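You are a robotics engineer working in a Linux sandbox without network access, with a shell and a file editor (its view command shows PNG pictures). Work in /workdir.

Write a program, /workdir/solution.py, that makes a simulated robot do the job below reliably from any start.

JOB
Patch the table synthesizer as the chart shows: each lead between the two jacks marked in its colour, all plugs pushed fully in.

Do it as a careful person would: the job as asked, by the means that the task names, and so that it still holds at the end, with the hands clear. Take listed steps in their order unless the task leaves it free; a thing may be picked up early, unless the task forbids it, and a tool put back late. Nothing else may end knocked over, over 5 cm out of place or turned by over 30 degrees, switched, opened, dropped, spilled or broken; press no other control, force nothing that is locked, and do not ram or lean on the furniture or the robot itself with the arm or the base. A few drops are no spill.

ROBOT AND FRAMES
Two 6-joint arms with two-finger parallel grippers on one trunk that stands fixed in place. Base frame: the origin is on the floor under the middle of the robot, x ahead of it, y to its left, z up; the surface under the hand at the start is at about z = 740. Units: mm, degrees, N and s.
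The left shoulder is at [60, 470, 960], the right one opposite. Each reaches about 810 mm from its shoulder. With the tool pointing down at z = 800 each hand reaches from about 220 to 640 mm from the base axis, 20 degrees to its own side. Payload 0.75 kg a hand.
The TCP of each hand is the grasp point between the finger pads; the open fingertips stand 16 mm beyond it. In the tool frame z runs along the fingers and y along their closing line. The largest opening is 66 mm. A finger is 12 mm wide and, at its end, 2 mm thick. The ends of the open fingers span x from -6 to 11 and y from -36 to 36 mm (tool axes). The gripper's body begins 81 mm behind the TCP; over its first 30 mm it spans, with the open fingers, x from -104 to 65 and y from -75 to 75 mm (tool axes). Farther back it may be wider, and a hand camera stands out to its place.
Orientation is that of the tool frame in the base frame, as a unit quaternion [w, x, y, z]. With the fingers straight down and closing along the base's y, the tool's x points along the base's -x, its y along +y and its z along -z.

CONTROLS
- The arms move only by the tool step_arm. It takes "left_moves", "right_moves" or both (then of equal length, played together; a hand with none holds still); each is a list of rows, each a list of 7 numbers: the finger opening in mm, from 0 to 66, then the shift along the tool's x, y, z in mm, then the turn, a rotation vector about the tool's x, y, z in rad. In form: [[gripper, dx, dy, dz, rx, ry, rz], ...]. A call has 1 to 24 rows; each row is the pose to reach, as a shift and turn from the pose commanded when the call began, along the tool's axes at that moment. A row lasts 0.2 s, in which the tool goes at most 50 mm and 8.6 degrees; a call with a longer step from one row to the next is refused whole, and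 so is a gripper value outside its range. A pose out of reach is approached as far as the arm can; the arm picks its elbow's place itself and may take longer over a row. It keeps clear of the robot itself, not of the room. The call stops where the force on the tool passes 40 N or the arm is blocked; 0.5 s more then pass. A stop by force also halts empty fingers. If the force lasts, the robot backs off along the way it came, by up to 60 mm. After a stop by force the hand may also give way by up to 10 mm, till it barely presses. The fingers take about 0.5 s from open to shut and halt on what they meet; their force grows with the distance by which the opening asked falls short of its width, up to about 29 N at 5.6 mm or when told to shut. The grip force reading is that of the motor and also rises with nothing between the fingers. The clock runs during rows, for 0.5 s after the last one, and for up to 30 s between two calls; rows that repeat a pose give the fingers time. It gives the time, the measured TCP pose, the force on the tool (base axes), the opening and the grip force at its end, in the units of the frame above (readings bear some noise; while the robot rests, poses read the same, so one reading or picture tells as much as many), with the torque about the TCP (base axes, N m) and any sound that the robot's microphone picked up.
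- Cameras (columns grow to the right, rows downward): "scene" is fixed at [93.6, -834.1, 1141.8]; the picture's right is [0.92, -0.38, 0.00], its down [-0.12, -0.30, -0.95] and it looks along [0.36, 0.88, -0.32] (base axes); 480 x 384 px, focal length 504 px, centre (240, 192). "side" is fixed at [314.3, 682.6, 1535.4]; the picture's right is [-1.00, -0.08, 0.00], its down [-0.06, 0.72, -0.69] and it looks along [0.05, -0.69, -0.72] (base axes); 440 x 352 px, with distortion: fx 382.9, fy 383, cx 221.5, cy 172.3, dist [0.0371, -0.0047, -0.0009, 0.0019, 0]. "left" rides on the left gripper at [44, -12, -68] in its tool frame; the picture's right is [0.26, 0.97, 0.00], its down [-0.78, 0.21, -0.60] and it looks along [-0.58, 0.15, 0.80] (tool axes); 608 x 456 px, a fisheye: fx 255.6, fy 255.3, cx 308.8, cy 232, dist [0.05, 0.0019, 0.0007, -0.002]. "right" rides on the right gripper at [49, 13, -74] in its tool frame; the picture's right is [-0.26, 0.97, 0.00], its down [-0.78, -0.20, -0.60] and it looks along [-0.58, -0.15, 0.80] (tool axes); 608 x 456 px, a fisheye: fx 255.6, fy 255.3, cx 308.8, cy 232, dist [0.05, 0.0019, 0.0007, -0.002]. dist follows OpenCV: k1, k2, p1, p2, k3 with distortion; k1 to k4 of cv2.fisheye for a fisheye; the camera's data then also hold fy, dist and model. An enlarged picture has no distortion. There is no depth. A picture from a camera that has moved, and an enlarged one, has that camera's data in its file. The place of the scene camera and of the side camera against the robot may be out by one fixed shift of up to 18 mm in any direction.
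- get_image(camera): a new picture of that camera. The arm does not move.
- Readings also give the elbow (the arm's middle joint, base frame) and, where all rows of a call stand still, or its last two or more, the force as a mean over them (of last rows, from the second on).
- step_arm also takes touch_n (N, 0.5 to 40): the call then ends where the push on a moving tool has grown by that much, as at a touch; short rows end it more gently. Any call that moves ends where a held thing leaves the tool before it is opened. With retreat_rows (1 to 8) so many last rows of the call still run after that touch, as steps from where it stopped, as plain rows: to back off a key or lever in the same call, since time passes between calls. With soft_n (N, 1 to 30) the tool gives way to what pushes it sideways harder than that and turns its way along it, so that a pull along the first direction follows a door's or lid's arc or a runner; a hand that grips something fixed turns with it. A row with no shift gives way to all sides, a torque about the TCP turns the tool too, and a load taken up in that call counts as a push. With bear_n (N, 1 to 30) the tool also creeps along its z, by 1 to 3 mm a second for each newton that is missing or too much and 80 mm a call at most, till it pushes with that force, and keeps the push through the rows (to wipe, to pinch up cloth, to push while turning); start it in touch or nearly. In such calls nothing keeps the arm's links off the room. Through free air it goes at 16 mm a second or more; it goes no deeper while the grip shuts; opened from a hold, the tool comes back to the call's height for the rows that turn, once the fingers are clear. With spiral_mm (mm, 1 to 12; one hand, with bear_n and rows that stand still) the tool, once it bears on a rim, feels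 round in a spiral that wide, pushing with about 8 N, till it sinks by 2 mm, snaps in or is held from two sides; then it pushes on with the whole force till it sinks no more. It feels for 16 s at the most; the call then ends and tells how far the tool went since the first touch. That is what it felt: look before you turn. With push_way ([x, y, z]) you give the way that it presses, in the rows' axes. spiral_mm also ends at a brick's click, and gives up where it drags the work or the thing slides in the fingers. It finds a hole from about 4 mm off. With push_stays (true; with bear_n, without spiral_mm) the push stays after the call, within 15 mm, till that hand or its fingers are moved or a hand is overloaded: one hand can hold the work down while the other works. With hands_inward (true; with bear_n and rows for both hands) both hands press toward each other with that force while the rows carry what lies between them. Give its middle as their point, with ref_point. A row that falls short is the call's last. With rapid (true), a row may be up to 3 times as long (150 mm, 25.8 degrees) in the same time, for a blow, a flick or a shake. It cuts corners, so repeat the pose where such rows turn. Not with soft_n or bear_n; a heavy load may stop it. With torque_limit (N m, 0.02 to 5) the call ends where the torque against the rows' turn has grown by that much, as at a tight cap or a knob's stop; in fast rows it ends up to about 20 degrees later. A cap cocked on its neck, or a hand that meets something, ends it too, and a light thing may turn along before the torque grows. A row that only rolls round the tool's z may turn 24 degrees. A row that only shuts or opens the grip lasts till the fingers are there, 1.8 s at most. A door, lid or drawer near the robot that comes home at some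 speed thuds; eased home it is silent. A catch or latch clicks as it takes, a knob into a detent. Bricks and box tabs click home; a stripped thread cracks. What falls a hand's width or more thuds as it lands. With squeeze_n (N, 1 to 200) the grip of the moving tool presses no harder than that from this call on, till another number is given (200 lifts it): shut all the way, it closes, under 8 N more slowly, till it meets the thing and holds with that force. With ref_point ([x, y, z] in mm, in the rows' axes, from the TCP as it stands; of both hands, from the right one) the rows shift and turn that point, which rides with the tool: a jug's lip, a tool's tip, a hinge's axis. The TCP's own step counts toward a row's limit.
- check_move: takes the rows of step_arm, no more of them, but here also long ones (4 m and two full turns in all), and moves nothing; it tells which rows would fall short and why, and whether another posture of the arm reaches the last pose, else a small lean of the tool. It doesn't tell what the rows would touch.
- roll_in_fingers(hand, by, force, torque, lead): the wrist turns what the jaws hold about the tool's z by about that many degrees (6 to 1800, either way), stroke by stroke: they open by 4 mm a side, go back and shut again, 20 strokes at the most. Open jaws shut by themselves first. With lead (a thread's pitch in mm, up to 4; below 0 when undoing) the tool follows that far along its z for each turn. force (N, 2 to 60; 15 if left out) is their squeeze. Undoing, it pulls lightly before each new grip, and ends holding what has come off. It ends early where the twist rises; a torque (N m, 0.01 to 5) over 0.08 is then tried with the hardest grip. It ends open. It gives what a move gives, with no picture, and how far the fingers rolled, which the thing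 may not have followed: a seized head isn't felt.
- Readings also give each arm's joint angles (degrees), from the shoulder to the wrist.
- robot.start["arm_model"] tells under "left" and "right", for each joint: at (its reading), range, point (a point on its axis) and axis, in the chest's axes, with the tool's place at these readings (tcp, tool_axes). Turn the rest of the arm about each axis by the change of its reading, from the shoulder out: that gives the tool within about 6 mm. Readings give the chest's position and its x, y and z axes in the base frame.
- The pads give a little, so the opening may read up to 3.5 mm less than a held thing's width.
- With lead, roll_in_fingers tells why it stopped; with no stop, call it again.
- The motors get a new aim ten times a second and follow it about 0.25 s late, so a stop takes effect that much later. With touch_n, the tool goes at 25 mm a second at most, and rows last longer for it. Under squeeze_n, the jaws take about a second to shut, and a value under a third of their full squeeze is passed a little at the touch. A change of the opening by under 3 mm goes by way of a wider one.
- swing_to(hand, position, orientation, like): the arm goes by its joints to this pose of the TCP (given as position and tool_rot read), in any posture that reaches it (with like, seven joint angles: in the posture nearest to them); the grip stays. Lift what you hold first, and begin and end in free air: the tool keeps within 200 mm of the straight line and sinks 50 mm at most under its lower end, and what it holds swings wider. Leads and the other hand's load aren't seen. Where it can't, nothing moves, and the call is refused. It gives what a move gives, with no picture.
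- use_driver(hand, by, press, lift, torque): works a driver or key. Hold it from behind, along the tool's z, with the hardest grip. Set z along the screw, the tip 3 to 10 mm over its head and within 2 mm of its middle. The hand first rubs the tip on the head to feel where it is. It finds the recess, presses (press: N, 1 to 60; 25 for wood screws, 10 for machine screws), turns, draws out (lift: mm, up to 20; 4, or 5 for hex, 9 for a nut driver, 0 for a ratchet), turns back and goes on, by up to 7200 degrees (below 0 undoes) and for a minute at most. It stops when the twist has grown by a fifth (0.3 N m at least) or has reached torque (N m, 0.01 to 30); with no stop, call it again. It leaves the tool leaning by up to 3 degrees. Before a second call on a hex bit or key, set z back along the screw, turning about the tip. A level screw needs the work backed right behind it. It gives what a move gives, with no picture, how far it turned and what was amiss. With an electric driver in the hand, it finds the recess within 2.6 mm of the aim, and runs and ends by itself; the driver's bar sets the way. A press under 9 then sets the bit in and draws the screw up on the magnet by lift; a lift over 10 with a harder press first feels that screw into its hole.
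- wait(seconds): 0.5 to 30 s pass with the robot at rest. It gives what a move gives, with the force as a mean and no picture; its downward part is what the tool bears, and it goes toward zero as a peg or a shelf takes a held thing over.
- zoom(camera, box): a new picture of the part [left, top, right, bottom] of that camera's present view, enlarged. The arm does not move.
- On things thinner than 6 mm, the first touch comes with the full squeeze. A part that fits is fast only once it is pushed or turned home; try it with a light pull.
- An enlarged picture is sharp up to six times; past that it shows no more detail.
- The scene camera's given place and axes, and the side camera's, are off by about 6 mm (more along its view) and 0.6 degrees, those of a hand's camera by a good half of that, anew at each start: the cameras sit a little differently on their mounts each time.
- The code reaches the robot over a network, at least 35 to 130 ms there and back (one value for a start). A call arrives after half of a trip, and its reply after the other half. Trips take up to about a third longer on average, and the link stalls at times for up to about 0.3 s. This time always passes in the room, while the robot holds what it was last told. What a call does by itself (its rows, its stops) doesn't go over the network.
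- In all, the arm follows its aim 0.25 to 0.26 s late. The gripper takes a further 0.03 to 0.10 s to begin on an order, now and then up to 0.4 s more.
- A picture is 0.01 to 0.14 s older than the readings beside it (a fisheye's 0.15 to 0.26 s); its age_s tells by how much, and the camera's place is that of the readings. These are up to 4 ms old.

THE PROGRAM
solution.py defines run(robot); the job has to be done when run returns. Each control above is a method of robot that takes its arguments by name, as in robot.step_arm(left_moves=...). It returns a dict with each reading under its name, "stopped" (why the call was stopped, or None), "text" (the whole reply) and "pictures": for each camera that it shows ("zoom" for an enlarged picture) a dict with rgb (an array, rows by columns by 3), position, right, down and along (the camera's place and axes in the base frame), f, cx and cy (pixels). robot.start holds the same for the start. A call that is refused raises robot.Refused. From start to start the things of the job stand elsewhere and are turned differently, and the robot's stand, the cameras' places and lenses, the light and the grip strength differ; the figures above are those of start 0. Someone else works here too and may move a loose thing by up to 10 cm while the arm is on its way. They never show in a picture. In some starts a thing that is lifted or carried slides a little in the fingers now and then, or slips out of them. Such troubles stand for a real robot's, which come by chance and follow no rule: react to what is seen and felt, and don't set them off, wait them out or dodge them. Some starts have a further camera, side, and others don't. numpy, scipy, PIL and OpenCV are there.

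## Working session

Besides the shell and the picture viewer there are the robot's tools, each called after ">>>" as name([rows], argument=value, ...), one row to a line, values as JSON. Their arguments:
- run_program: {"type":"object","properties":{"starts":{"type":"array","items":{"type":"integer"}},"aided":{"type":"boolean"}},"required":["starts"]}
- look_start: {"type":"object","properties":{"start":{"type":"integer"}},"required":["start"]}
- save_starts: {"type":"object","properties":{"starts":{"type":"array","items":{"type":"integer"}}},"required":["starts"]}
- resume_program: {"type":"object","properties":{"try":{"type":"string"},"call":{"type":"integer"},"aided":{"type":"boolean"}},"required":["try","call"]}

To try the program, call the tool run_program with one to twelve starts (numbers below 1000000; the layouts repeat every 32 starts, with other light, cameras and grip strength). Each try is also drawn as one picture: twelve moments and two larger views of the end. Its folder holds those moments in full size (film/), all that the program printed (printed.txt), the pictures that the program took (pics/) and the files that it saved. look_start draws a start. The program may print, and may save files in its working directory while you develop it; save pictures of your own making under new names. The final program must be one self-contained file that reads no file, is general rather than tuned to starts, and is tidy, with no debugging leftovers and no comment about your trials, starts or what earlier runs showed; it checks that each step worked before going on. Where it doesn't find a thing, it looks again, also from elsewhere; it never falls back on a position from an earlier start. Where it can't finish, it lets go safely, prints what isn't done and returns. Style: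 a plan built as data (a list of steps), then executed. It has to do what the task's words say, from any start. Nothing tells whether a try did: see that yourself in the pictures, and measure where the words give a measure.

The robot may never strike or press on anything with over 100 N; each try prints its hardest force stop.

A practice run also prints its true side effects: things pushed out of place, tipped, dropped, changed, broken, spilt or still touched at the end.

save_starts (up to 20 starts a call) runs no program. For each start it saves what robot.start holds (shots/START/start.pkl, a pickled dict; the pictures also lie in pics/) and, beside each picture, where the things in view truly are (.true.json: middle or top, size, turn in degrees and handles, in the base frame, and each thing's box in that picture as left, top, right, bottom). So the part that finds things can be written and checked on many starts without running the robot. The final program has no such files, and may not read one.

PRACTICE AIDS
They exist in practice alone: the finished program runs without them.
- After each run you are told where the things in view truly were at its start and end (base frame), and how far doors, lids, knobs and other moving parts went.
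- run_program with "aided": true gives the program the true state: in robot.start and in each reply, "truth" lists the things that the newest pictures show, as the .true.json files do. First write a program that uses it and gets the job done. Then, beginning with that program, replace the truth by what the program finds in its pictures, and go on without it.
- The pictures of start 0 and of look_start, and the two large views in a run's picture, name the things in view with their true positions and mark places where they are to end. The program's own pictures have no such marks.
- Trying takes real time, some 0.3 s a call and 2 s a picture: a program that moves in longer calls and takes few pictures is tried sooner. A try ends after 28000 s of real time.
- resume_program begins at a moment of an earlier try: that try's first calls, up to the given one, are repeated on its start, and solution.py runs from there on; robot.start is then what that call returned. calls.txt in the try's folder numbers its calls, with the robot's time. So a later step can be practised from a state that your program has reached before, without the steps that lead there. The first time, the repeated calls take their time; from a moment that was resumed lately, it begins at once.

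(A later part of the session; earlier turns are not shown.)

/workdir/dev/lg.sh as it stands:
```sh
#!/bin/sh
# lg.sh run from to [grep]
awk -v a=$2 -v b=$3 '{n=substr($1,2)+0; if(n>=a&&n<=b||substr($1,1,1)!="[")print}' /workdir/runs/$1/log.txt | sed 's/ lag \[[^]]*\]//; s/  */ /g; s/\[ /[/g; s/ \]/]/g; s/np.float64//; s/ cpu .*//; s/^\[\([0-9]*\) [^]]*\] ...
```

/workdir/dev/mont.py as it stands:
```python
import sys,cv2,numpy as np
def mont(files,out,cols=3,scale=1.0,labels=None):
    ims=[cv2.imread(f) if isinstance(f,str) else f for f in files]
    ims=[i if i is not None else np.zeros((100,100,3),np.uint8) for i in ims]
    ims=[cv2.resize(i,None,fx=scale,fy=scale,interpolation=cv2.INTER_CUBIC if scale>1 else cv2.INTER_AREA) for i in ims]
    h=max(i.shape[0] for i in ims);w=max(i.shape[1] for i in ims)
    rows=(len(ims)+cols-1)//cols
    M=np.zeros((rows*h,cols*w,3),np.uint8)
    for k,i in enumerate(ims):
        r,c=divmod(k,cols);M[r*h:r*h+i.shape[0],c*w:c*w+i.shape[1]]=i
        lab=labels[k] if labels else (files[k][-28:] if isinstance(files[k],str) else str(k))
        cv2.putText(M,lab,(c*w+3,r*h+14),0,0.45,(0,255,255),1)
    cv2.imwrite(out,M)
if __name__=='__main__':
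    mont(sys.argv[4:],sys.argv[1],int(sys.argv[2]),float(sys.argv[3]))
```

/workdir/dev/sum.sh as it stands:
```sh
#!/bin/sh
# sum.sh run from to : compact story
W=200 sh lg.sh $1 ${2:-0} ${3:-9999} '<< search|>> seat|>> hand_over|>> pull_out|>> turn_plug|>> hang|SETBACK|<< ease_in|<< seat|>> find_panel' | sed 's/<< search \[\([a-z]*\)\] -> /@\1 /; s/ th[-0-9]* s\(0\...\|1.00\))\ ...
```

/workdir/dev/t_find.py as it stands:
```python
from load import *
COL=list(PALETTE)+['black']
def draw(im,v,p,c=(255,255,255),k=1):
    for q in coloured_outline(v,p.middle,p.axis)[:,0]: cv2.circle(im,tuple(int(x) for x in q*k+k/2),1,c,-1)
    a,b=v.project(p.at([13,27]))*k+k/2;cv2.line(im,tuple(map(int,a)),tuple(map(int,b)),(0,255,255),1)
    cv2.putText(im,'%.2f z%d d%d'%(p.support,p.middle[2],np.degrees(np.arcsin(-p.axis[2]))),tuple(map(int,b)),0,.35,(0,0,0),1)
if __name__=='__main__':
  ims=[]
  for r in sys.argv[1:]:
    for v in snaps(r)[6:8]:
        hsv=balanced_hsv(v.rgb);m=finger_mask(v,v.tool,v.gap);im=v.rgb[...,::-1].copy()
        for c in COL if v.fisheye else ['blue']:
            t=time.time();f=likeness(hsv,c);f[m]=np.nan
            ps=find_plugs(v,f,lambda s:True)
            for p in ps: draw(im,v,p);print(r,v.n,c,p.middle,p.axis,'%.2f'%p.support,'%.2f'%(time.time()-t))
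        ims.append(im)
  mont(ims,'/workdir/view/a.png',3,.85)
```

```bash
cd /workdir/dev && for s in 14 2 29 19; do echo "== $s"; sh sum.sh 016_start$s; done
```

```text
== 14
0 FINDPANEL 16 FINDPANEL
38 @red [r, [57 -236 -47] [-0.24 0.96 -0.17] 0.94 turn hang 59 seat8r th40 T OK
76 @red [r, [55 -194 -33] [-0.18 -0.58 -0.8] 0.78 84 seat0r th47 T OK
101 @yellow [l, [55 286 -48] [-0.02 -1. 0.1] 0.86 turn hang 121 seat1l th42 T OK
138 @yellow [l, [59 187 -30] [-0.36 0.08 -0.93] 0.77 146 seat12l th35 T OK
162 @blue [l, [-34 252 -48] [-0.02 -1. 0.06] 0.90 turn hang 184 seat11l th41 T OK
200 @blue [l, [5.1 209 -33] [-0.18 0.59 -0.79] 0.95 208 seat16l th42 T OK 222 SETBACK the left hand was stopped on its way
227 @black [l, [86 267 -48] [-0.11 -0.99 -0.07] 0.83 turn 242 RELAY hang T 260 pull7r hang 279 seat20r th41 T OK
297 @black [r, [40 -293 -47] [-0.61 -0.78 -0.14] 0.89 turn 311 seat19r th40 T OK
331 @orange [r, [226 -177 -48] [0.99 0.12 0.06] 0.91 turn hang 363 seat21r th19 368 SETBACK the plug has turned in the fingers
380 @orange [r, [15 -241 -49] [-0.9 0.43 -0.02] 0.91 turn hang 400 seat21r th48 405 SETBACK the plug has turned in the fingers
417 @orange [r, [-10 -242 -49] [-0.99 -0.11 -0.03] 0.89 turn hang 436 seat21r th43 441 SETBACK the plug has turned in the fingers
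453 @pink [l, [192 202 -48] [0.64 -0.76 -0.08] 0.91 turn hang 475 seat3l th32 T OK
491 @pink [l, [39 222 -39] [-0.37 0.74 -0.56] 0.90 turn 506 seat5l th35 T OK
524 @green [r, [-53 -266 -48] [-0.38 0.92 -0.08] 0.86 turn 533 FINDPANEL hang 547 seat9r th46 T OK
564 @green [r, [42 -192 -32] [-0.12 -0.55 -0.83] 0.87 turn 578 seat6r th42 T OK
597 @purple [r, [212 -270 -47] [0.46 0.88 -0.14] 0.88 turn hang 619 seat17r th41 T OK
635 @purple [r, [50 -245 -48] [-0.61 -0.79 -0.06] 0.85 turn 649 seat7r th43 F T T OK 
== 2
0 FINDPANEL 16 FINDPANEL
39 @blue [l, [-34 247 -48] [-0. -1. -0.09] 0.83 turn hang 60 seat11l th42 T OK
77 @blue [l, [9.4 209 -32] [-0.16 0.55 -0.82] 0.95 84 seat16l th37 T OK
106 @black [l, [98 245 -48] [0.18 -0.98 -0.07] 0.69 turn 122 RELAY hang T 140 pull7r hang 158 seat20r th39 T OK
174 @black [r, [125 -284 -49] [-0.05 -1. 0.03] 0.64 turn 188 seat19r th42 T OK
207 @orange [r, [51 -278 -49] [0.21 0.98 0.03] 0.96 turn hang 228 seat21r th40 T T OK
257 @orange [r, [126 -210 -34] [-0.04 -0.65 -0.76] 0.87 264 SETBACK the fingers stand 3.9 mm apart, which is not a plug
272 @orange [r, [124 -233 -40] [0.05 -0.85 -0.52] 0.97 280 seat15r th42 F F F T OK
329 @red [r, [-27 -265 -47] [-0.25 0.96 -0.14] 0.94 turn hang 350 seat8r th39 F F F F F 402 SETBACK the pin would not enter its jack
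415 @red [r, [6.6 -192 -35] [-0.56 0.41 -0.72] 0.79 hang 430 seat8r th41 F F F F F 482 SETBACK the pin would not enter its jack
494 @red [r, [13 -237 -48] [-0.86 -0.5 -0.11] 0.91 turn 503 FINDPANEL hang 517 seat8r th42 F F F F F 569 SETBACK the pin would not enter its jack
581 @yellow [l, [65 294 -44] [0.02 -0.92 -0.38] 0.83 turn hang 604 seat1l th40 606 FINDPANEL F F F F T OK
666 @yellow [l, [-44 188 -49] [-1. 0.02 -0.03] 0.84 turn 681 SETBACK no plug shows between the fingers
692 @yellow [l, [31 239 -48] [0.3 0.95 -0.07] 0.85 turn 706 seat12l th40 708 FINDPANEL F F F F F 761 SETBACK the pin would not enter its jack
772 @yellow [l, [63 259 -47] [-0.84 -0.51 -0.19] 0.95 turn 786 seat12l th41 788 FINDPANEL F F F F F 841 SETBACK the pin would not enter its jack
852 @pink [l, [202 174 -48] [-0.07 -0.99 -0.08] 0.92 turn hang 874 seat3l th46 F F F T OK
921 @pink [l, [37 210 -37] [-0.46 0.61 -0.65] 0.92 turn 937 seat5l th46 F F F F T OK 
== 29
0 FINDPANEL 16 FINDPANEL
38 @red [r, [-72 -270 -48] [0.21 0.98 0.05] 0.90 turn hang 59 seat8r th41 T OK
78 @red [r, [107 -194 -19] [0.31 -0.56 -0.77] 0.78 turn 92 seat0r th38 T OK
110 @yellow [l, [-5.1 288 -48] [-0.07 -1. 0.05] 0.83 turn hang 131 seat1l th43 T OK
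147 @yellow [l, [74 252 -43] [-0.26 0.88 -0.4] 0.83 turn 161 RELAY T 174 pull13r 183 seat12r th34 T OK
200 @blue [l, [-54 297 -49] [0.11 -0.99 0.04] 0.90 turn hang 220 seat11l th41 T OK
238 @blue [l, [14 209 -33] [-0.05 0.61 -0.79] 0.95 244 SETBACK the fingers stand 3.6 mm apart, which is not a plug
252 @blue [l, [12 221 -36] [-0.02 0.73 -0.69] 0.96 259 SETBACK the fingers stand 1.3 mm apart, which is not a plug
267 @blue [l, [8.2 250 -41] [-0.03 0.88 -0.47] 0.94 turn 280 RELAY T 295 pull14r 304 seat16r th44 T OK
332 @black [l, [87 230 -49] [-0.02 -1. -0.02] 0.70 turn 348 RELAY hang T 366 pull7r hang 384 seat20r th40 T OK
403 @black [r, [49 -279 -47] [-0.61 -0.77 -0.16] 0.68 turn 417 seat19r th40 T OK
434 @orange [r, [38 -317 -49] [0.45 0.89 0.04] 0.88 turn hang 454 seat21r th47 T OK
471 @orange [r, [60 -240 -38] [-0.36 -0.72 -0.59] 0.92 479 seat15r th44 T OK
497 @pink [l, [209 235 -47] [-0.14 -0.97 -0.19] 0.85 turn hang 519 seat3l th35 T OK
535 @pink [l, [35 229 -39] [-0.15 0.8 -0.58] 0.92 543 seat5l th39 T OK
560 @green [r, [-153 -209 -47] [0.56 0.82 -0.15] 0.91 turn hang 582 seat9r th40 F T OK
609 @green [r, [89 -190 -32] [0.21 -0.48 -0.85] 0.89 617 seat6r th45 T OK
634 @purple [r, [157 -267 -48] [-0.24 0.97 0.07] 0.88 turn hang 655 seat17r th39 T OK
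671 @purple [r, [41 -240 -40] [-0.5 -0.69 -0.53] 0.91 678 seat7r th38 T OK 
== 19
0 FINDPANEL 16 FINDPANEL
38 @red [r, [-35 -232 -48] [0.33 0.94 0.08] 0.91 turn hang 58 seat8r th41 T OK
74 @red [r, [74 -190 -34] [0.27 -0.58 -0.77] 0.82 turn 90 seat0r th37 90 SETBACK the jack is out of reach
101 @red [r, [65 -226 -32] [-0.22 -0.5 -0.84] 0.92 108 seat0r th40 T OK
125 @yellow [l, [18 263 -48] [-0.17 -0.98 0.07] 0.91 turn hang 145 seat1l th40 T OK
160 @yellow [l, [84 269 -47] [0.71 0.68 -0.19] 0.86 turn turn 181 seat12l th50 186 SETBACK the plug has turned in the fingers
197 @yellow [l, [55 244 -47] [-0.88 -0.44 -0.15] 0.94 turn 211 seat12l th38 T OK
226 @blue [l, [-29 276 -48] [0.07 -0.99 0.08] 0.88 turn hang 246 seat11l th40 T OK
262 @blue [l, [-8.8 213 -34] [-0.24 0.6 -0.76] 0.89 269 seat16l th42 T OK
285 @black [l, [134 234 -48] [-0.16 -0.98 0.09] 0.91 turn 300 RELAY hang T 319 pull7r hang 337 seat20r th39 T OK
372 @black None 372 pull20r hang 385 seat20r th37 F F F T OK
440 @black [r, [27 -226 -47] [-0.86 -0.48 -0.18] 0.90 turn 455 seat19r th40 F T T T 504 SETBACK the plug would not snap home
515 @black [r, [35 -219 -41] [-0.47 -0.74 -0.48] 0.95 turn 523 FINDPANEL 531 seat19r th47 T T T 569 SETBACK the plug would not snap home
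582 @black [r, [36 -221 -46] [-0.76 0.58 -0.28] 0.96 turn 595 SETBACK no plug shows between the fingers
606 @orange [r, [41 -268 -48] [0.08 1. 0.04] 0.95 turn hang 626 seat21r th42 T OK
662 @orange None 662 pull21r hang 675 seat21r th36 F F F F F 727 SETBACK the pin would not enter its jack
740 @orange [r, [18 -235 -48] [-0.06 -1. 0.05] 0.70 turn 749 FINDPANEL hang 763 seat21r th40 T T F F F F F 844 SETBACK the pin would not enter its jack
856 @orange [r, [-3.6 -239 -49] [0.94 -0.34 0.04] 0.76 turn 867 FINDPANEL 870 SETBACK the fingers stand 3.9 mm apart, which is not a plug
879 @pink [l, [182 244 -48] [-0.13 -0.99 0.06] 0.93 turn hang 901 seat3l th44 T OK 
```

```bash
cd /workdir/dev && W=170 sh lg.sh 016_start14 378 404; cat show.py wat.py load.py
```

```text
379 << plugs_near [r, [11.84 -202.96 -49.5], orange] -> [Plug([12.4 -208.1 -49.5] [-0.18 0.98 -0.] th-91 s0.88), Plug([15.6 -241.6 -49.2] [-0.91 0.42 0.02] th-89 s0.43)]
379 << grasp [l, Plug([12.4 -208.1 -49.5] [-0.18 0.98 -0.] th-91 s0.88)] -> [inf, None]
379 << grasp [r, Plug([12.4 -208.1 -49.5] [-0.18 0.98 -0.] th-91 s0.88)] -> [2.9, Pose([12. -212. -38.] z[0.14 0. -0.99])]
380 << plugs_near [r, [22.84 -245.71 -49.5], orange] -> [Plug([15.6 -241.5 -49.2] [-0.9 0.43 -0.02] th-92 s0.91), Plug([12.6 -208.3 -47.9] [-0.19 0.97 -0.13] th-124 s0.70
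380 << grasp [l, Plug([15.6 -241.5 -49.2] [-0.9 0.43 -0.02] th-92 s0.91)] -> [inf, None]
380 << grasp [r, Plug([15.6 -241.5 -49.2] [-0.9 0.43 -0.02] th-92 s0.91)] -> [2.6, Pose([19. -243. -38.] z[0. 0. -1.])]
380 << grasp [l, Plug([12.6 -208.3 -47.9] [-0.19 0.97 -0.13] th-124 s0.70)] -> [inf, None]
380 << grasp [r, Plug([12.6 -208.3 -47.9] [-0.19 0.97 -0.13] th-124 s0.70)] -> [2.6, Pose([13. -214. -38.] z[0.04 0.13 -0.99])]
380 << search [orange] -> [r, Plug([15.6 -241.5 -49.2] [-0.9 0.43 -0.02] th-92 s0.91)]
380 >> pick [r, Plug([15.6 -241.5 -49.2] [-0.9 0.43 -0.02] th-92 s0.91), orange]
380 << grasp [r, Plug([15.6 -241.5 -49.2] [-0.9 0.43 -0.02] th-92 s0.91)] -> [2.6, Pose([19. -243. -38.] z[0. 0. -1.])]
381 r move [17.6 -239.9 -14.6] err [0.9 2.2 2.7] [0.1 -0.1 0.4] F [-0.3, 0.8, 1.0] gap 31.5 0.0 strain 0.0 {'rest': 1, 'opening': 32}
382 << plugs_near [r, [15.57 -241.47 -49.18], orange] -> [Plug([16.5 -240.8 -46.] [-0.9 0.43 0.09] th-84 s0.91), Plug([13.3 -207.4 -49.2] [-0.15 0.98 0.12] th-52 s0.83)]
382 << grasp [r, Plug([16.5 -240.8 -46.] [-0.9 0.43 0.09] th-84 s0.91)] -> [2.5, Pose([20. -243. -35.] z[0. 0. -1.])]
383 r move [18.6 -241.6 -27.] err [1. -0.2 0.6] [-0. 0.2 0.3] F [0.6, 1.2, 1.9] gap 20.5 0.1 strain 0.0 {'opening': 21, 'pace': 12}
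384 r move [17.8 -242.1 -45.2] err [0.1 -0.7 0.4] [0.2 -0. 0.] F [2.0, -0.7, 3.2] gap 20.5 0.0 strain 0.0 {'pace': 8, 'push': array([0., 0., 0.])}
385 r move [17.1 -242.3 -46.5] err [0. 0. 0.] [0. 0. 0.] F [0.9, 0.4, 2.4] gap 10.6 33.0 strain 0.0 {'opening': 0}
386 r move [17.5 -241.9 -13.] err [0.4 0.4 -1.5] [-0.2 -0.1 -0.4] F [-1.1, -0.6, -3.1] gap 10.6 32.9 strain 0.0 {'pace': 20}
386 << pick [r, Plug([15.6 -241.5 -49.2] [-0.9 0.43 -0.02] th-92 s0.91), orange] -> 95.3
386 >> turn_plug [r, None]
386 << ledge [r, None] -> [[16. -180. 3.], 90]
388 r move [15.4 -193.7 37.1] err [-0.6 -0.7 -0.9] [0.1 0.1 0.1] F [0.4, -0.1, 2.5] gap 10.3 32.8 strain 0.0 {'rest': 1, 'pace': 30}
389 r bearings True [0.2 -0.2 -0.3] [-0.06 -0.04 -0.01] 1
390 r move [15.1 -192.8 14.9] err [-0.8 -0.8 -0.1] [0. 0.3 -0.1] F [0.9, -0.8, 2.0] gap 11.0 5.9 strain 0.0 {'squeeze_n': 4, 'rest': 1}
391 r move [17.7 -189. -14.1] err [1.6 -4.5 4.9] [0.2 -0.3 0.1] F [-10.7, -14.7, 17.1] gap 11.8 4.1 strain 0.0 {'pace': 6, 'push': array([0., 0., 0.])}
392 r move [16.4 -194.5 -16.4] err [0.4 1.4 0.6] [0.1 -0.2 -0.1] F [4.1, 2.5, -1.8] gap 10.6 32.9 strain 0.0 {'squeeze_n': 200, 'pace': 6}
393 r move [17.8 -200.7 54.2] err [1.7 -0.6 1.2] [-0.3 -0.1 -0.] F [-0.2, -0.4, -2.9] gap 10.6 33.0 strain 0.0 
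393 << turn_plug [r, None] -> None
394 << held_plug [r, 40] -> Plug([5.6 0. 8.] [0.75 -0.01 0.66] th48 s0.66)
394 >> hang_out [r, 40.0, -240.0]
395 r move [15.7 -201.1 268.] err [-2. -0.4 -2.] [-0.2 0.1 -0.] F [0.5, 0.9, -2.4] gap 10.6 32.8 strain 0.0 {'pace': 30}
397 r move [37.2 -241. 268.3] err [-2.8 -0.9 -1.7] [-0.1 -0.1 -0.2] F [3.1, 3.4, 1.5] gap 10.6 32.8 strain 0.0 {'pace': 30}
399 r move [39. -239.2 130.2] err [-1. 0.7 0.1] [0.3 -0.2 0.1] F [-0.1, -0.2, 1.6] gap 10.6 33.0 strain 0.0 {'pace': 30}
400 << hang_out [r, 40.0, -240.0] -> None
400 >> seat [r, Plug([5.6 0. 8.] [0.75 -0.01 0.66] th48 s0.66), 21]
401 r move [20.3 -141.2 70.3] err [0.3 -1.5 -1.7] [-0.3 -0.3 -0.1] F [-1.3, -0.7, 1.1] gap 10.6 33.0 strain 0.0 {'rest': 1, 'pace': 30}
402 r bearings True [0.2 -0.1 0.5] [0.02 0.04 -0.05] 4
403 r move [20.8 -139. 35.4] err [0.8 0.6 0.4] [0.1 -0.4 0.1] F [0.4, 0.7, 1.9] gap 10.6 33.2 strain 0.0 {'pace': 15, 'rest': 1}
404 r bearings True [0.2 -0.4 0.1] [-0.12 -0.02 -0.01] 6
# show.py run n1 n2 ... : pictures with overlays
from load import *
from t_find import draw
def render(v):
    im=np.ascontiguousarray(v.rgb[...,::-1])
    for J in JACKS:
        q=v.project(J+np.array([6.3*heading(a) for a in range(0,360,45)]+[[0,0,0]]))
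        if not v.fisheye:
            for u in q: cv2.circle(im,tuple(int(round(x)) for x in u),1,(0,255,0),-1)
        else: cv2.circle(im,tuple(int(round(x)) for x in q[-1]),1,(0,255,0),-1)
    if v.by=='held_plug':
        p=find_held_plug(v,v.mount,42,12);w=copy.copy(v);w.pose=v.mount
        for q in fine_outline(w,p.middle,p.axis)[:,0]: cv2.circle(im,tuple(int(round(x)) for x in q),1,(255,255,0),-1)
        t=v.tool(p.at(PIN));cv2.drawMarker(im,tuple(int(x) for x in v.project(t*[1,1,0])),(255,0,255),0,8)
        cv2.putText(im,'tip %s th%.0f s%.2f'%(t.round(1),slant_of(p),p.support),(5,40),0,.6,(0,255,255),2)
    if v.by=='plugs_near' and v.tag:
        f=colour_fields(v,finger_mask(v,v.tool,v.gap),[v.tag])[v.tag]
        for p in find_plugs(v,f,lambda s:True): draw(im,v,p)
    return im
if __name__=='__main__':
    ims=[];labs=[];run=None
    for a in sys.argv[1:]:
        if 'start' in a: run=a;continue
        lo,hi=(list(map(int,a.split('-')))*2)[:2] if '-' in a else (int(a),)*2
        for v in snaps(run,lambda d:lo<=d['n']<=hi): ims.append(render(v));labs.append('%s %d %s %s'%(run[4:],v.n,v.by,v.tag))
    c=2 if len(ims)<=4 else 3 if len(ims)<=9 else 4
    mont(ims,'/workdir/view/a.png',c,{2:1,3:.75,4:.6}[c],labs)
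# wat.py run [n...] : debug scene zooms (last one if no n)
import sys,glob,json,numpy as np
from mont import mont
fs=[];args=sys.argv[1:]
def scene(run):
    out=[]
    for f in sorted(glob.glob(f'/workdir/runs/{run}/pics/*zoom*.json'),key=lambda f:int(f.split('/')[-1].split('_')[0])):
        p=json.load(open(f))['position']
        if np.linalg.norm(np.subtract(p,json.load(open(f'/workdir/runs/{run}/pics/000_scene.json'))['position']))<5: out.append(f[:-4]+'png')
    return out
for i,a in enumerate(args):
    if 'start' in a:
        S=scene(a)
        if i+1==len(args) or 'start' in args[i+1]: fs.append(S[-1])
    elif a=='all': fs+=S
    else: fs.append(S[int(a)])
c=2 if len(fs)<=4 else 3 if len(fs)<=9 else 4
mont(fs,'/workdir/view/a.png',c,{2:1.4,3:1,4:.85}[c])
import glob,sys,pickle,json,time,os
sys.path.insert(0,'/workdir/dev')
from mont import mont
for _f in sorted(glob.glob('/workdir/src/[0-8]*.py')): exec(compile(open(_f).read(),_f,'exec'))
np.set_printoptions(precision=2,suppress=True,linewidth=200)
def snaps(run,want=lambda d:True):
    out=[];ds=[]
    with open(glob.glob(f'/workdir/runs/{run}')[0]+'/snaps.pkl','rb') as f:
        while True:
            try: d=pickle.load(f)
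            except EOFError: break
            ds+=d if isinstance(d,list) else [d]
    for d in ds:
        if not want(d): continue
        v=View.__new__(View);v.__dict__={k:Pose(*x) if k in('pose','told','tool','mount') else x for k,x in d.items()};out.append(v)
        if v.rgb.ndim<3: v.rgb=cv2.imdecode(v.rgb,1)
    return out
```

```bash
cd /workdir/dev && ls ../runs/016_start14/pics | grep -E '^(3[5-9][0-9]|4[0-4][0-9])' | grep png | tr '\n' ' '; ls ../runs/016_start14/pics | wc -l; ls ../runs/016_start14/pics | tail -3; cat mont.py; grep -n "" ../runs/016_start14/calls.txt | sed -n 392,402p | cut -c1-200
```

```text
350_right.png 353_right.png 354_zoom.png 363_zoom.png 365_right.png 369_right.png 370_zoom.png 373_zoom.png 375_zoom.png 377_zoom.png 381_zoom.png 392_right.png 397_zoom.png 399_zoom.png 401_zoom.png 404_zoom.png 406_right.png 408_right.png 409_zoom.png 410_zoom.png 417_zoom.png 419_right.png 420_zoom.png 421_zoom.png 423_zoom.png 431_right.png 436_zoom.png 438_zoom.png 440_zoom.png 442_zoom.png 444_right.png 446_right.png 447_zoom.png 448_zoom.png 482
754_right.png
755_zoom.json
755_zoom.png
import sys,cv2,numpy as np
def mont(files,out,cols=3,scale=1.0,labels=None):
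    ims=[cv2.imread(f) if isinstance(f,str) else f for f in files]
    ims=[i if i is not None else np.zeros((100,100,3),np.uint8) for i in ims]
    ims=[cv2.resize(i,None,fx=scale,fy=scale,interpolation=cv2.INTER_CUBIC if scale>1 else cv2.INTER_AREA) for i in ims]
    h=max(i.shape[0] for i in ims);w=max(i.shape[1] for i in ims)
    rows=(len(ims)+cols-1)//cols
    M=np.zeros((rows*h,cols*w,3),np.uint8)
    for k,i in enumerate(ims):
        r,c=divmod(k,cols);M[r*h:r*h+i.shape[0],c*w:c*w+i.shape[1]]=i
        lab=labels[k] if labels else (files[k][-28:] if isinstance(files[k],str) else str(k))
        cv2.putText(M,lab,(c*w+3,r*h+14),0,0.45,(0,255,255),1)
    cv2.imwrite(out,M)
if __name__=='__main__':
    mont(sys.argv[4:],sys.argv[1],int(sys.argv[2]),float(sys.argv[3]))
392:392 464.6 s step_arm
393:393 465.6 s step_arm
394:394 465.6 s zoom
395:395 468.7 s step_arm
396:396 468.7 s zoom
397:397 469.7 s step_arm
398:398 469.7 s zoom
399:399 471.5 s step_arm
400:400 471.5 s zoom
401:401 473.7 s step_arm
402:402 473.7 s get_image
```

```bash
cd /workdir/dev && P=../runs/016_start14/pics; python3 mont.py ../view/a.png 3 1 $P/397_zoom.png $P/399_zoom.png $P/401_zoom.png $P/404_zoom.png $P/406_right.png $P/409_zoom.png $P/438_zoom.png $P/440_zoom.png $P/442_zoom.png
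```

```text
(no output)
```

View /workdir/view/a.png

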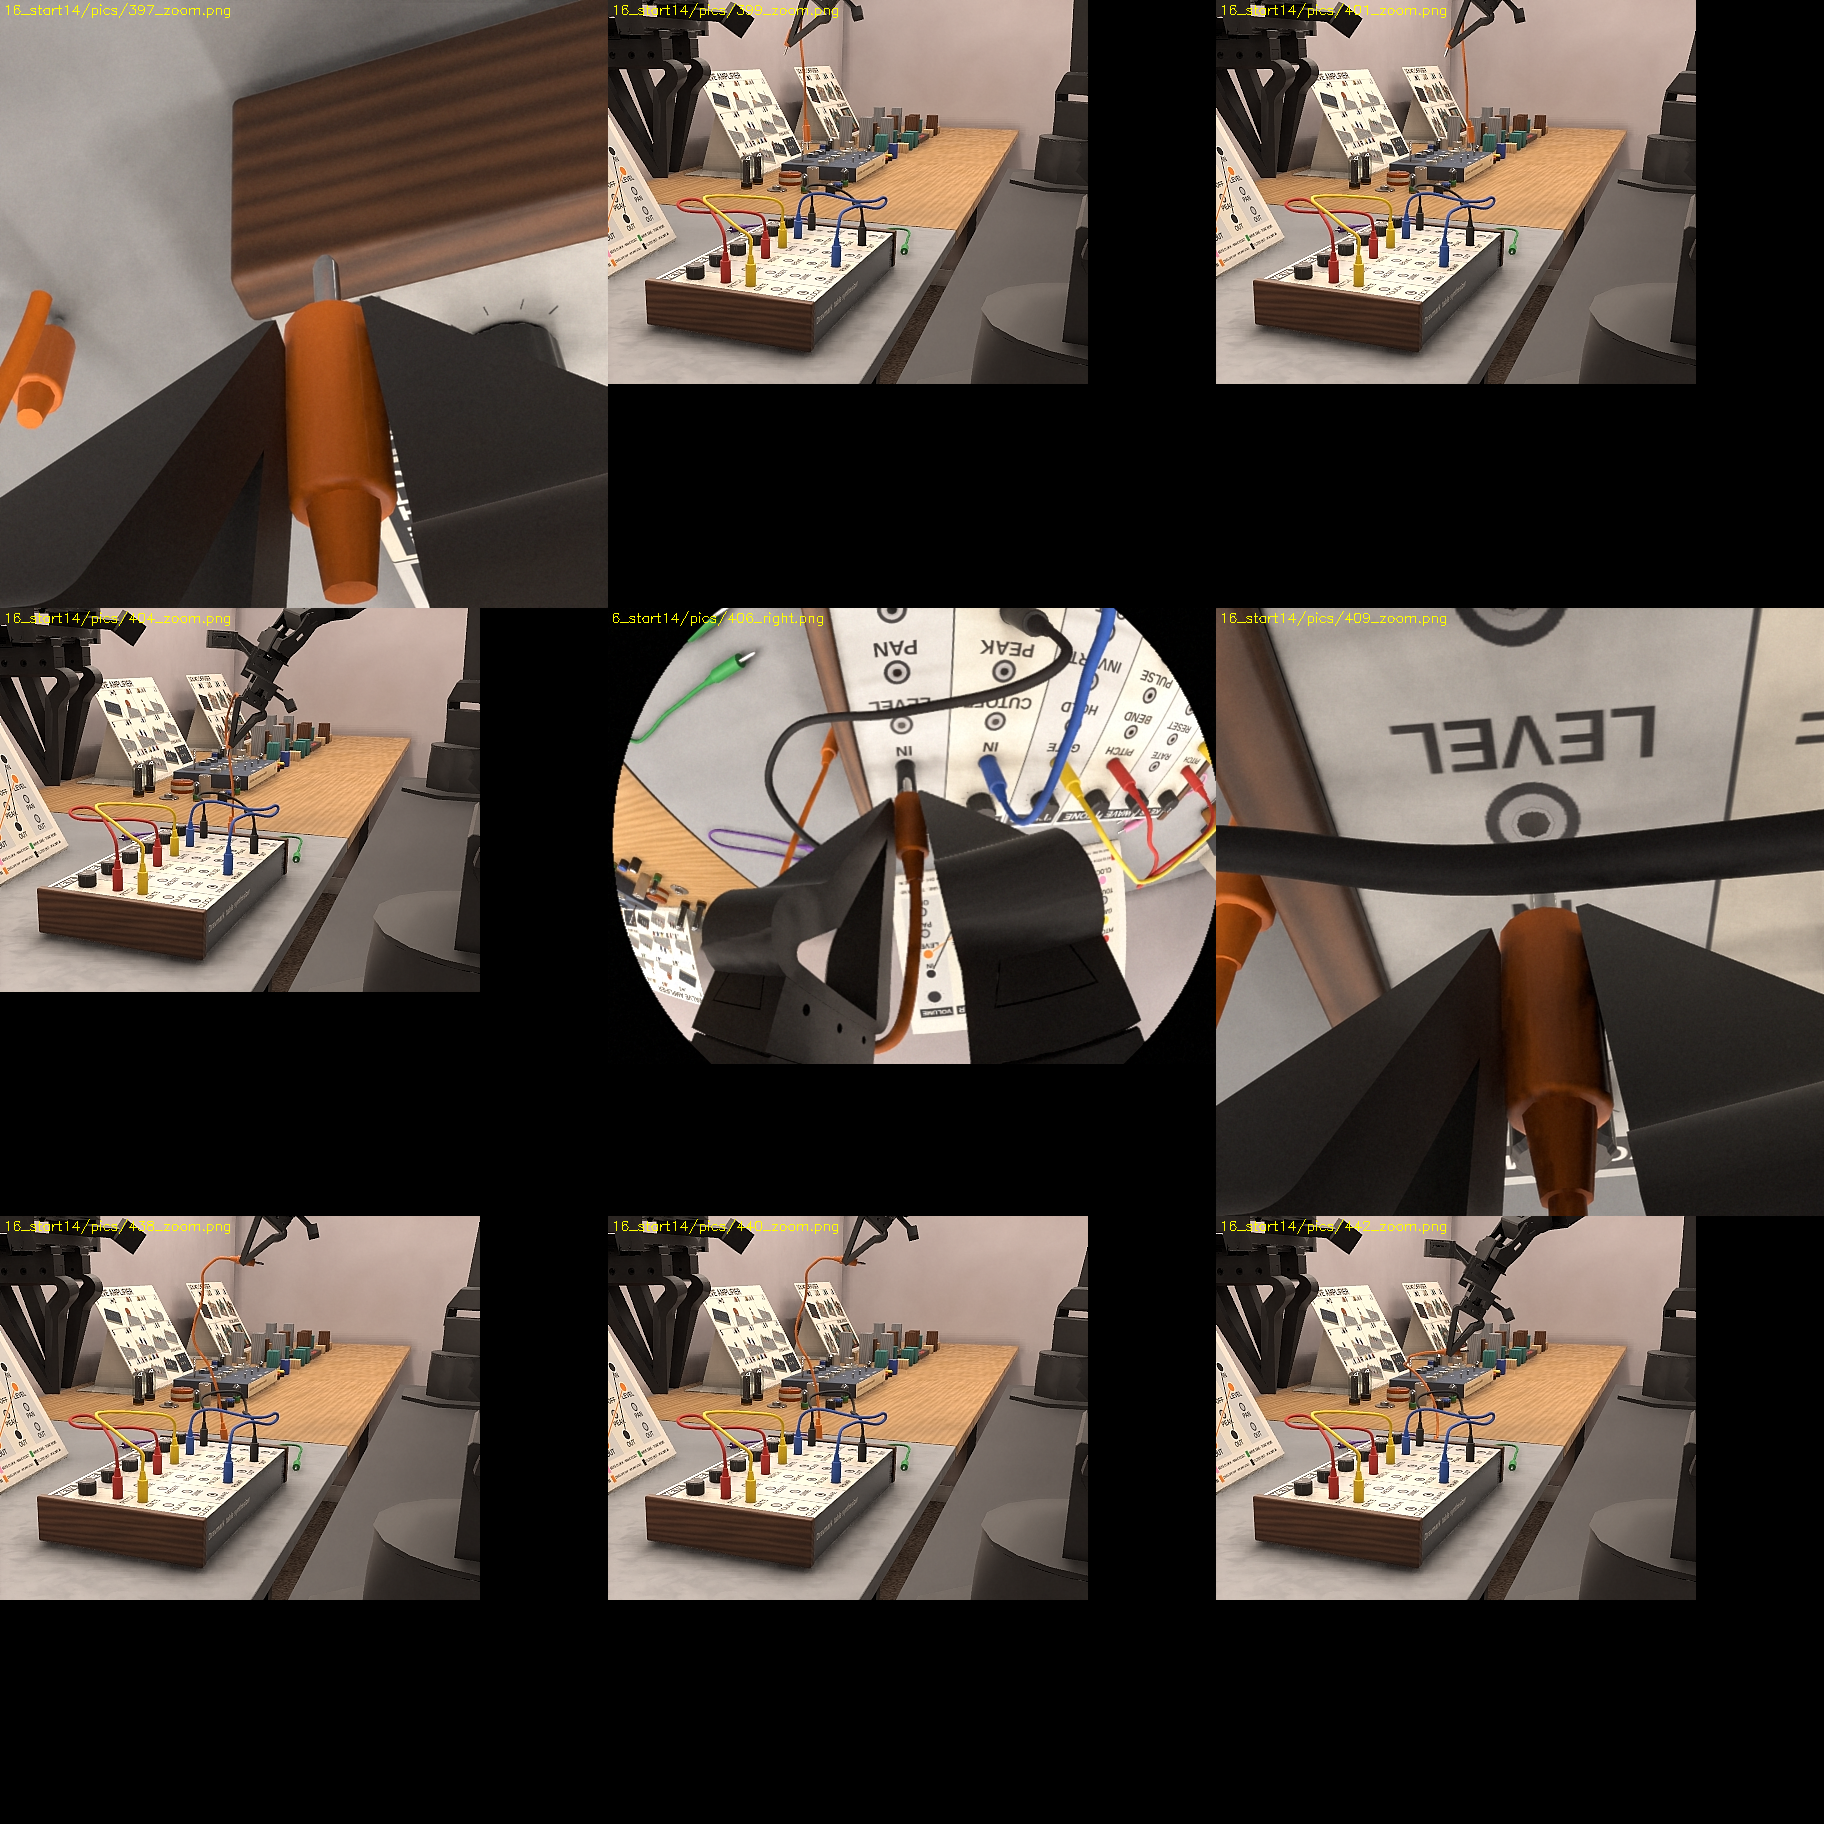

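```bash
cd /workdir/dev && W=170 sh lg.sh 016_start14 422 436; P=../runs/016_start14/pics; python3 mont.py ../view/a.png 2 1.3 $P/419_right.png $P/431_right.png $P/436_zoom.png $P/438_zoom.png
```

```text
422 r move [-8.8 -243.2 -51.1] err [0. 0. 0.] [0. 0. 0.] F [-1.7, -1.6, 1.4] gap 10.6 32.7 strain 0.0 {'opening': 0}
423 r move [-7.4 -243.2 -16.6] err [1.4 -0. -0.5] [0. 0.1 0.] F [-0.2, -0.4, -2.9] gap 10.6 32.5 strain 0.0 {'pace': 20}
423 << pick [r, Plug([-10.6 -242.7 -49.1] [-0.99 -0.11 -0.03] th-92 s0.89), orange] -> 91.5
423 >> turn_plug [r, None]
423 << ledge [r, None] -> [[0. -180. 3.], 90]
424 r move [0.2 -194.8 36.4] err [0.2 -1.8 -1.6] [0. 0.2 0.1] F [1.2, 1.1, 2.2] gap 10.6 33.3 strain 0.0 {'rest': 1, 'pace': 30}
425 r bearings True [-0. 0. 0.] [0. 0. 0.] 1
426 r move [-0.1 -193.1 13.9] err [-0.1 -1.1 -1.1] [0.1 0.2 0.2] F [1.9, 0.3, 2.5] gap 11.4 6.2 strain 0.0 {'squeeze_n': 4, 'rest': 1}
427 r move [-0. -186.9 -18.3] err [0. -2.4 0.7] [0. 0.2 0.] F [-3.5, -7.7, 4.2] gap 11.8 2.4 strain 0.0 {'pace': 6, 'push': array([0., 0., 0.])}
428 r move [-1.4 -195.8 -17.6] err [-1.4 0.2 -0.6] [-0.1 0.2 -0.1] F [4.0, 2.0, -1.6] gap 10.6 33.2 strain 0.0 {'squeeze_n': 200, 'pace': 6}
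429 r move [2.2 -201.1 51.6] err [2.1 -1.1 -1.4] [-0. -0.2 -0.1] F [-1.0, -0.4, -2.8] gap 10.6 33.3 strain 0.0 
429 << turn_plug [r, None] -> None
430 << held_plug [r, 40] -> Plug([5.9 0. 5.5] [0.68 -0. 0.73] th43 s0.69)
430 >> hang_out [r, 40.0, -240.0]
431 r move [1. -200.6 268.9] err [-1.1 0.6 -1.1] [-0.2 0.3 -0.1] F [-0.3, -0.2, -3.5] gap 10.6 32.8 strain 0.0 {'pace': 30}
433 r move [37.9 -237.7 268.7] err [-2.1 2.3 -1.3] [-0.2 0.1 -0.1] F [4.2, 3.1, 1.0] gap 10.6 32.5 strain 0.0 {'pace': 30}
435 r move [42.7 -239.3 129.5] err [2.7 0.7 -0.5] [-0. -0.1 -0.1] F [0.9, 0.5, 2.2] gap 10.6 32.8 strain 0.0 {'pace': 30}
436 << hang_out [r, 40.0, -240.0] -> None
436 >> seat [r, Plug([5.9 0. 5.5] [0.68 -0. 0.73] th43 s0.69), 21]
```

View /workdir/view/a.png

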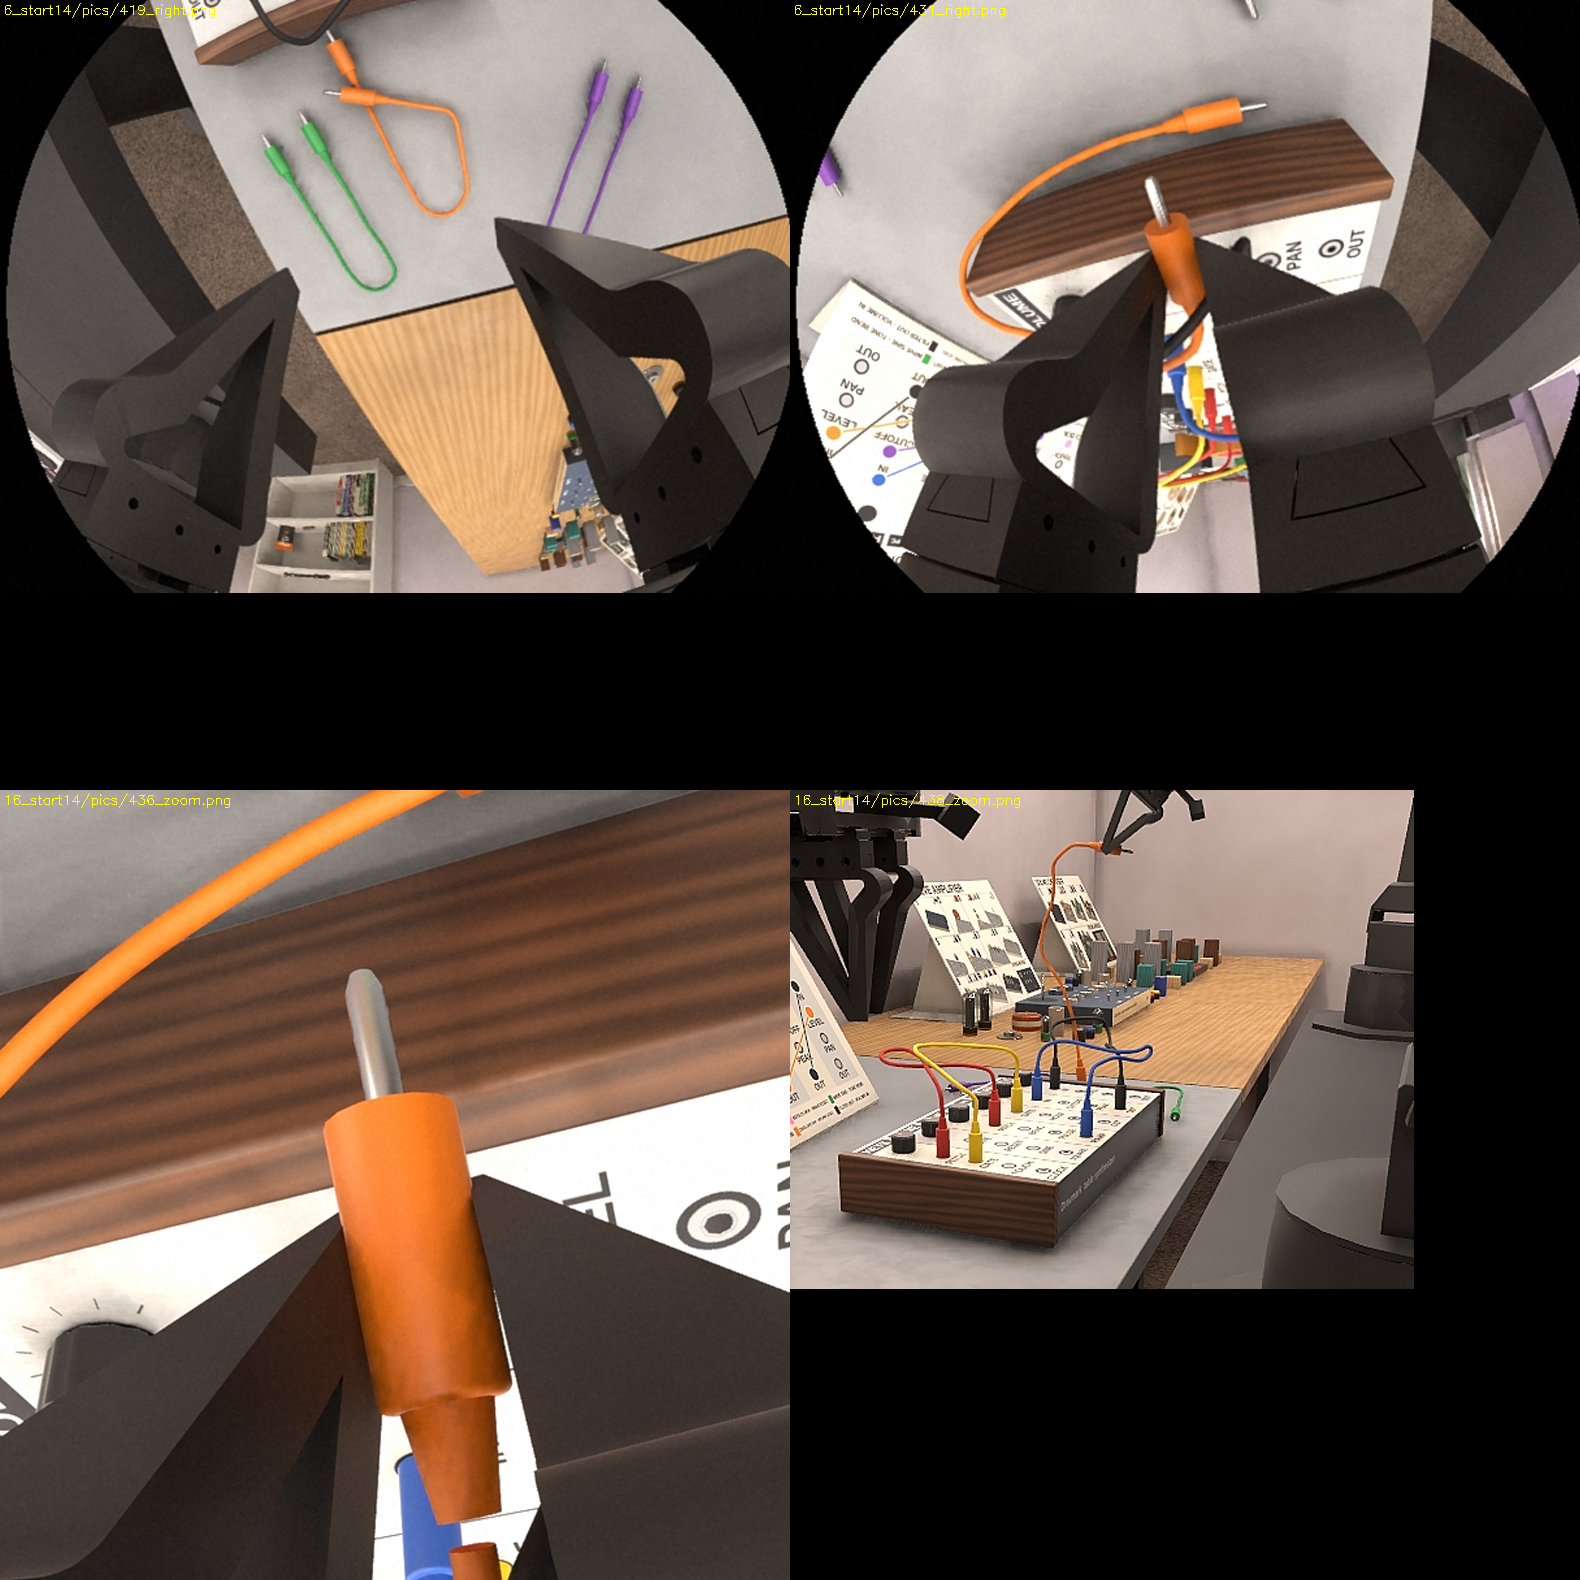

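```bash
cd /workdir/dev && W=200 sh lg.sh 016_start19 349 372 'plugs_near|grasp \[r|search|TEXT'; python3 show.py 016_start19 351-362
```

```text
351 >> search [black]
354 << plugs_near [r, [-168.7 -94.94 -49.5], black] -> []
355 << plugs_near [r, [125.59 -173.21 -49.5], black] -> []
356 << plugs_near [r, [109.05 -177.69 -49.5], black] -> []
357 << plugs_near [r, [-184.26 -164.85 -49.5], black] -> []
363 << plugs_near [r, [-182.66 -178.7 -49.5], black] -> []
364 << plugs_near [r, [-186.75 -218.01 -49.5], black] -> []
365 << plugs_near [r, [76.85 -131.36 6.], black] -> [Plug([160.2 -143.1 -37.5] [0.71 -0.3 -0.64] th132 s0.40)]
366 << plugs_near [r, [-63.46 -104.66 -49.5], black] -> []
369 << plugs_near [r, [98.28 -90.74 6.], black] -> []
370 << plugs_near [r, [318.37 -203.16 -49.5], black] -> []
371 << plugs_near [r, [-56.58 -83.48 -49.5], black] -> []
372 << plugs_near [r, [-56.67 -125.94 -49.5], black] -> []
372 << search [black] -> None
```

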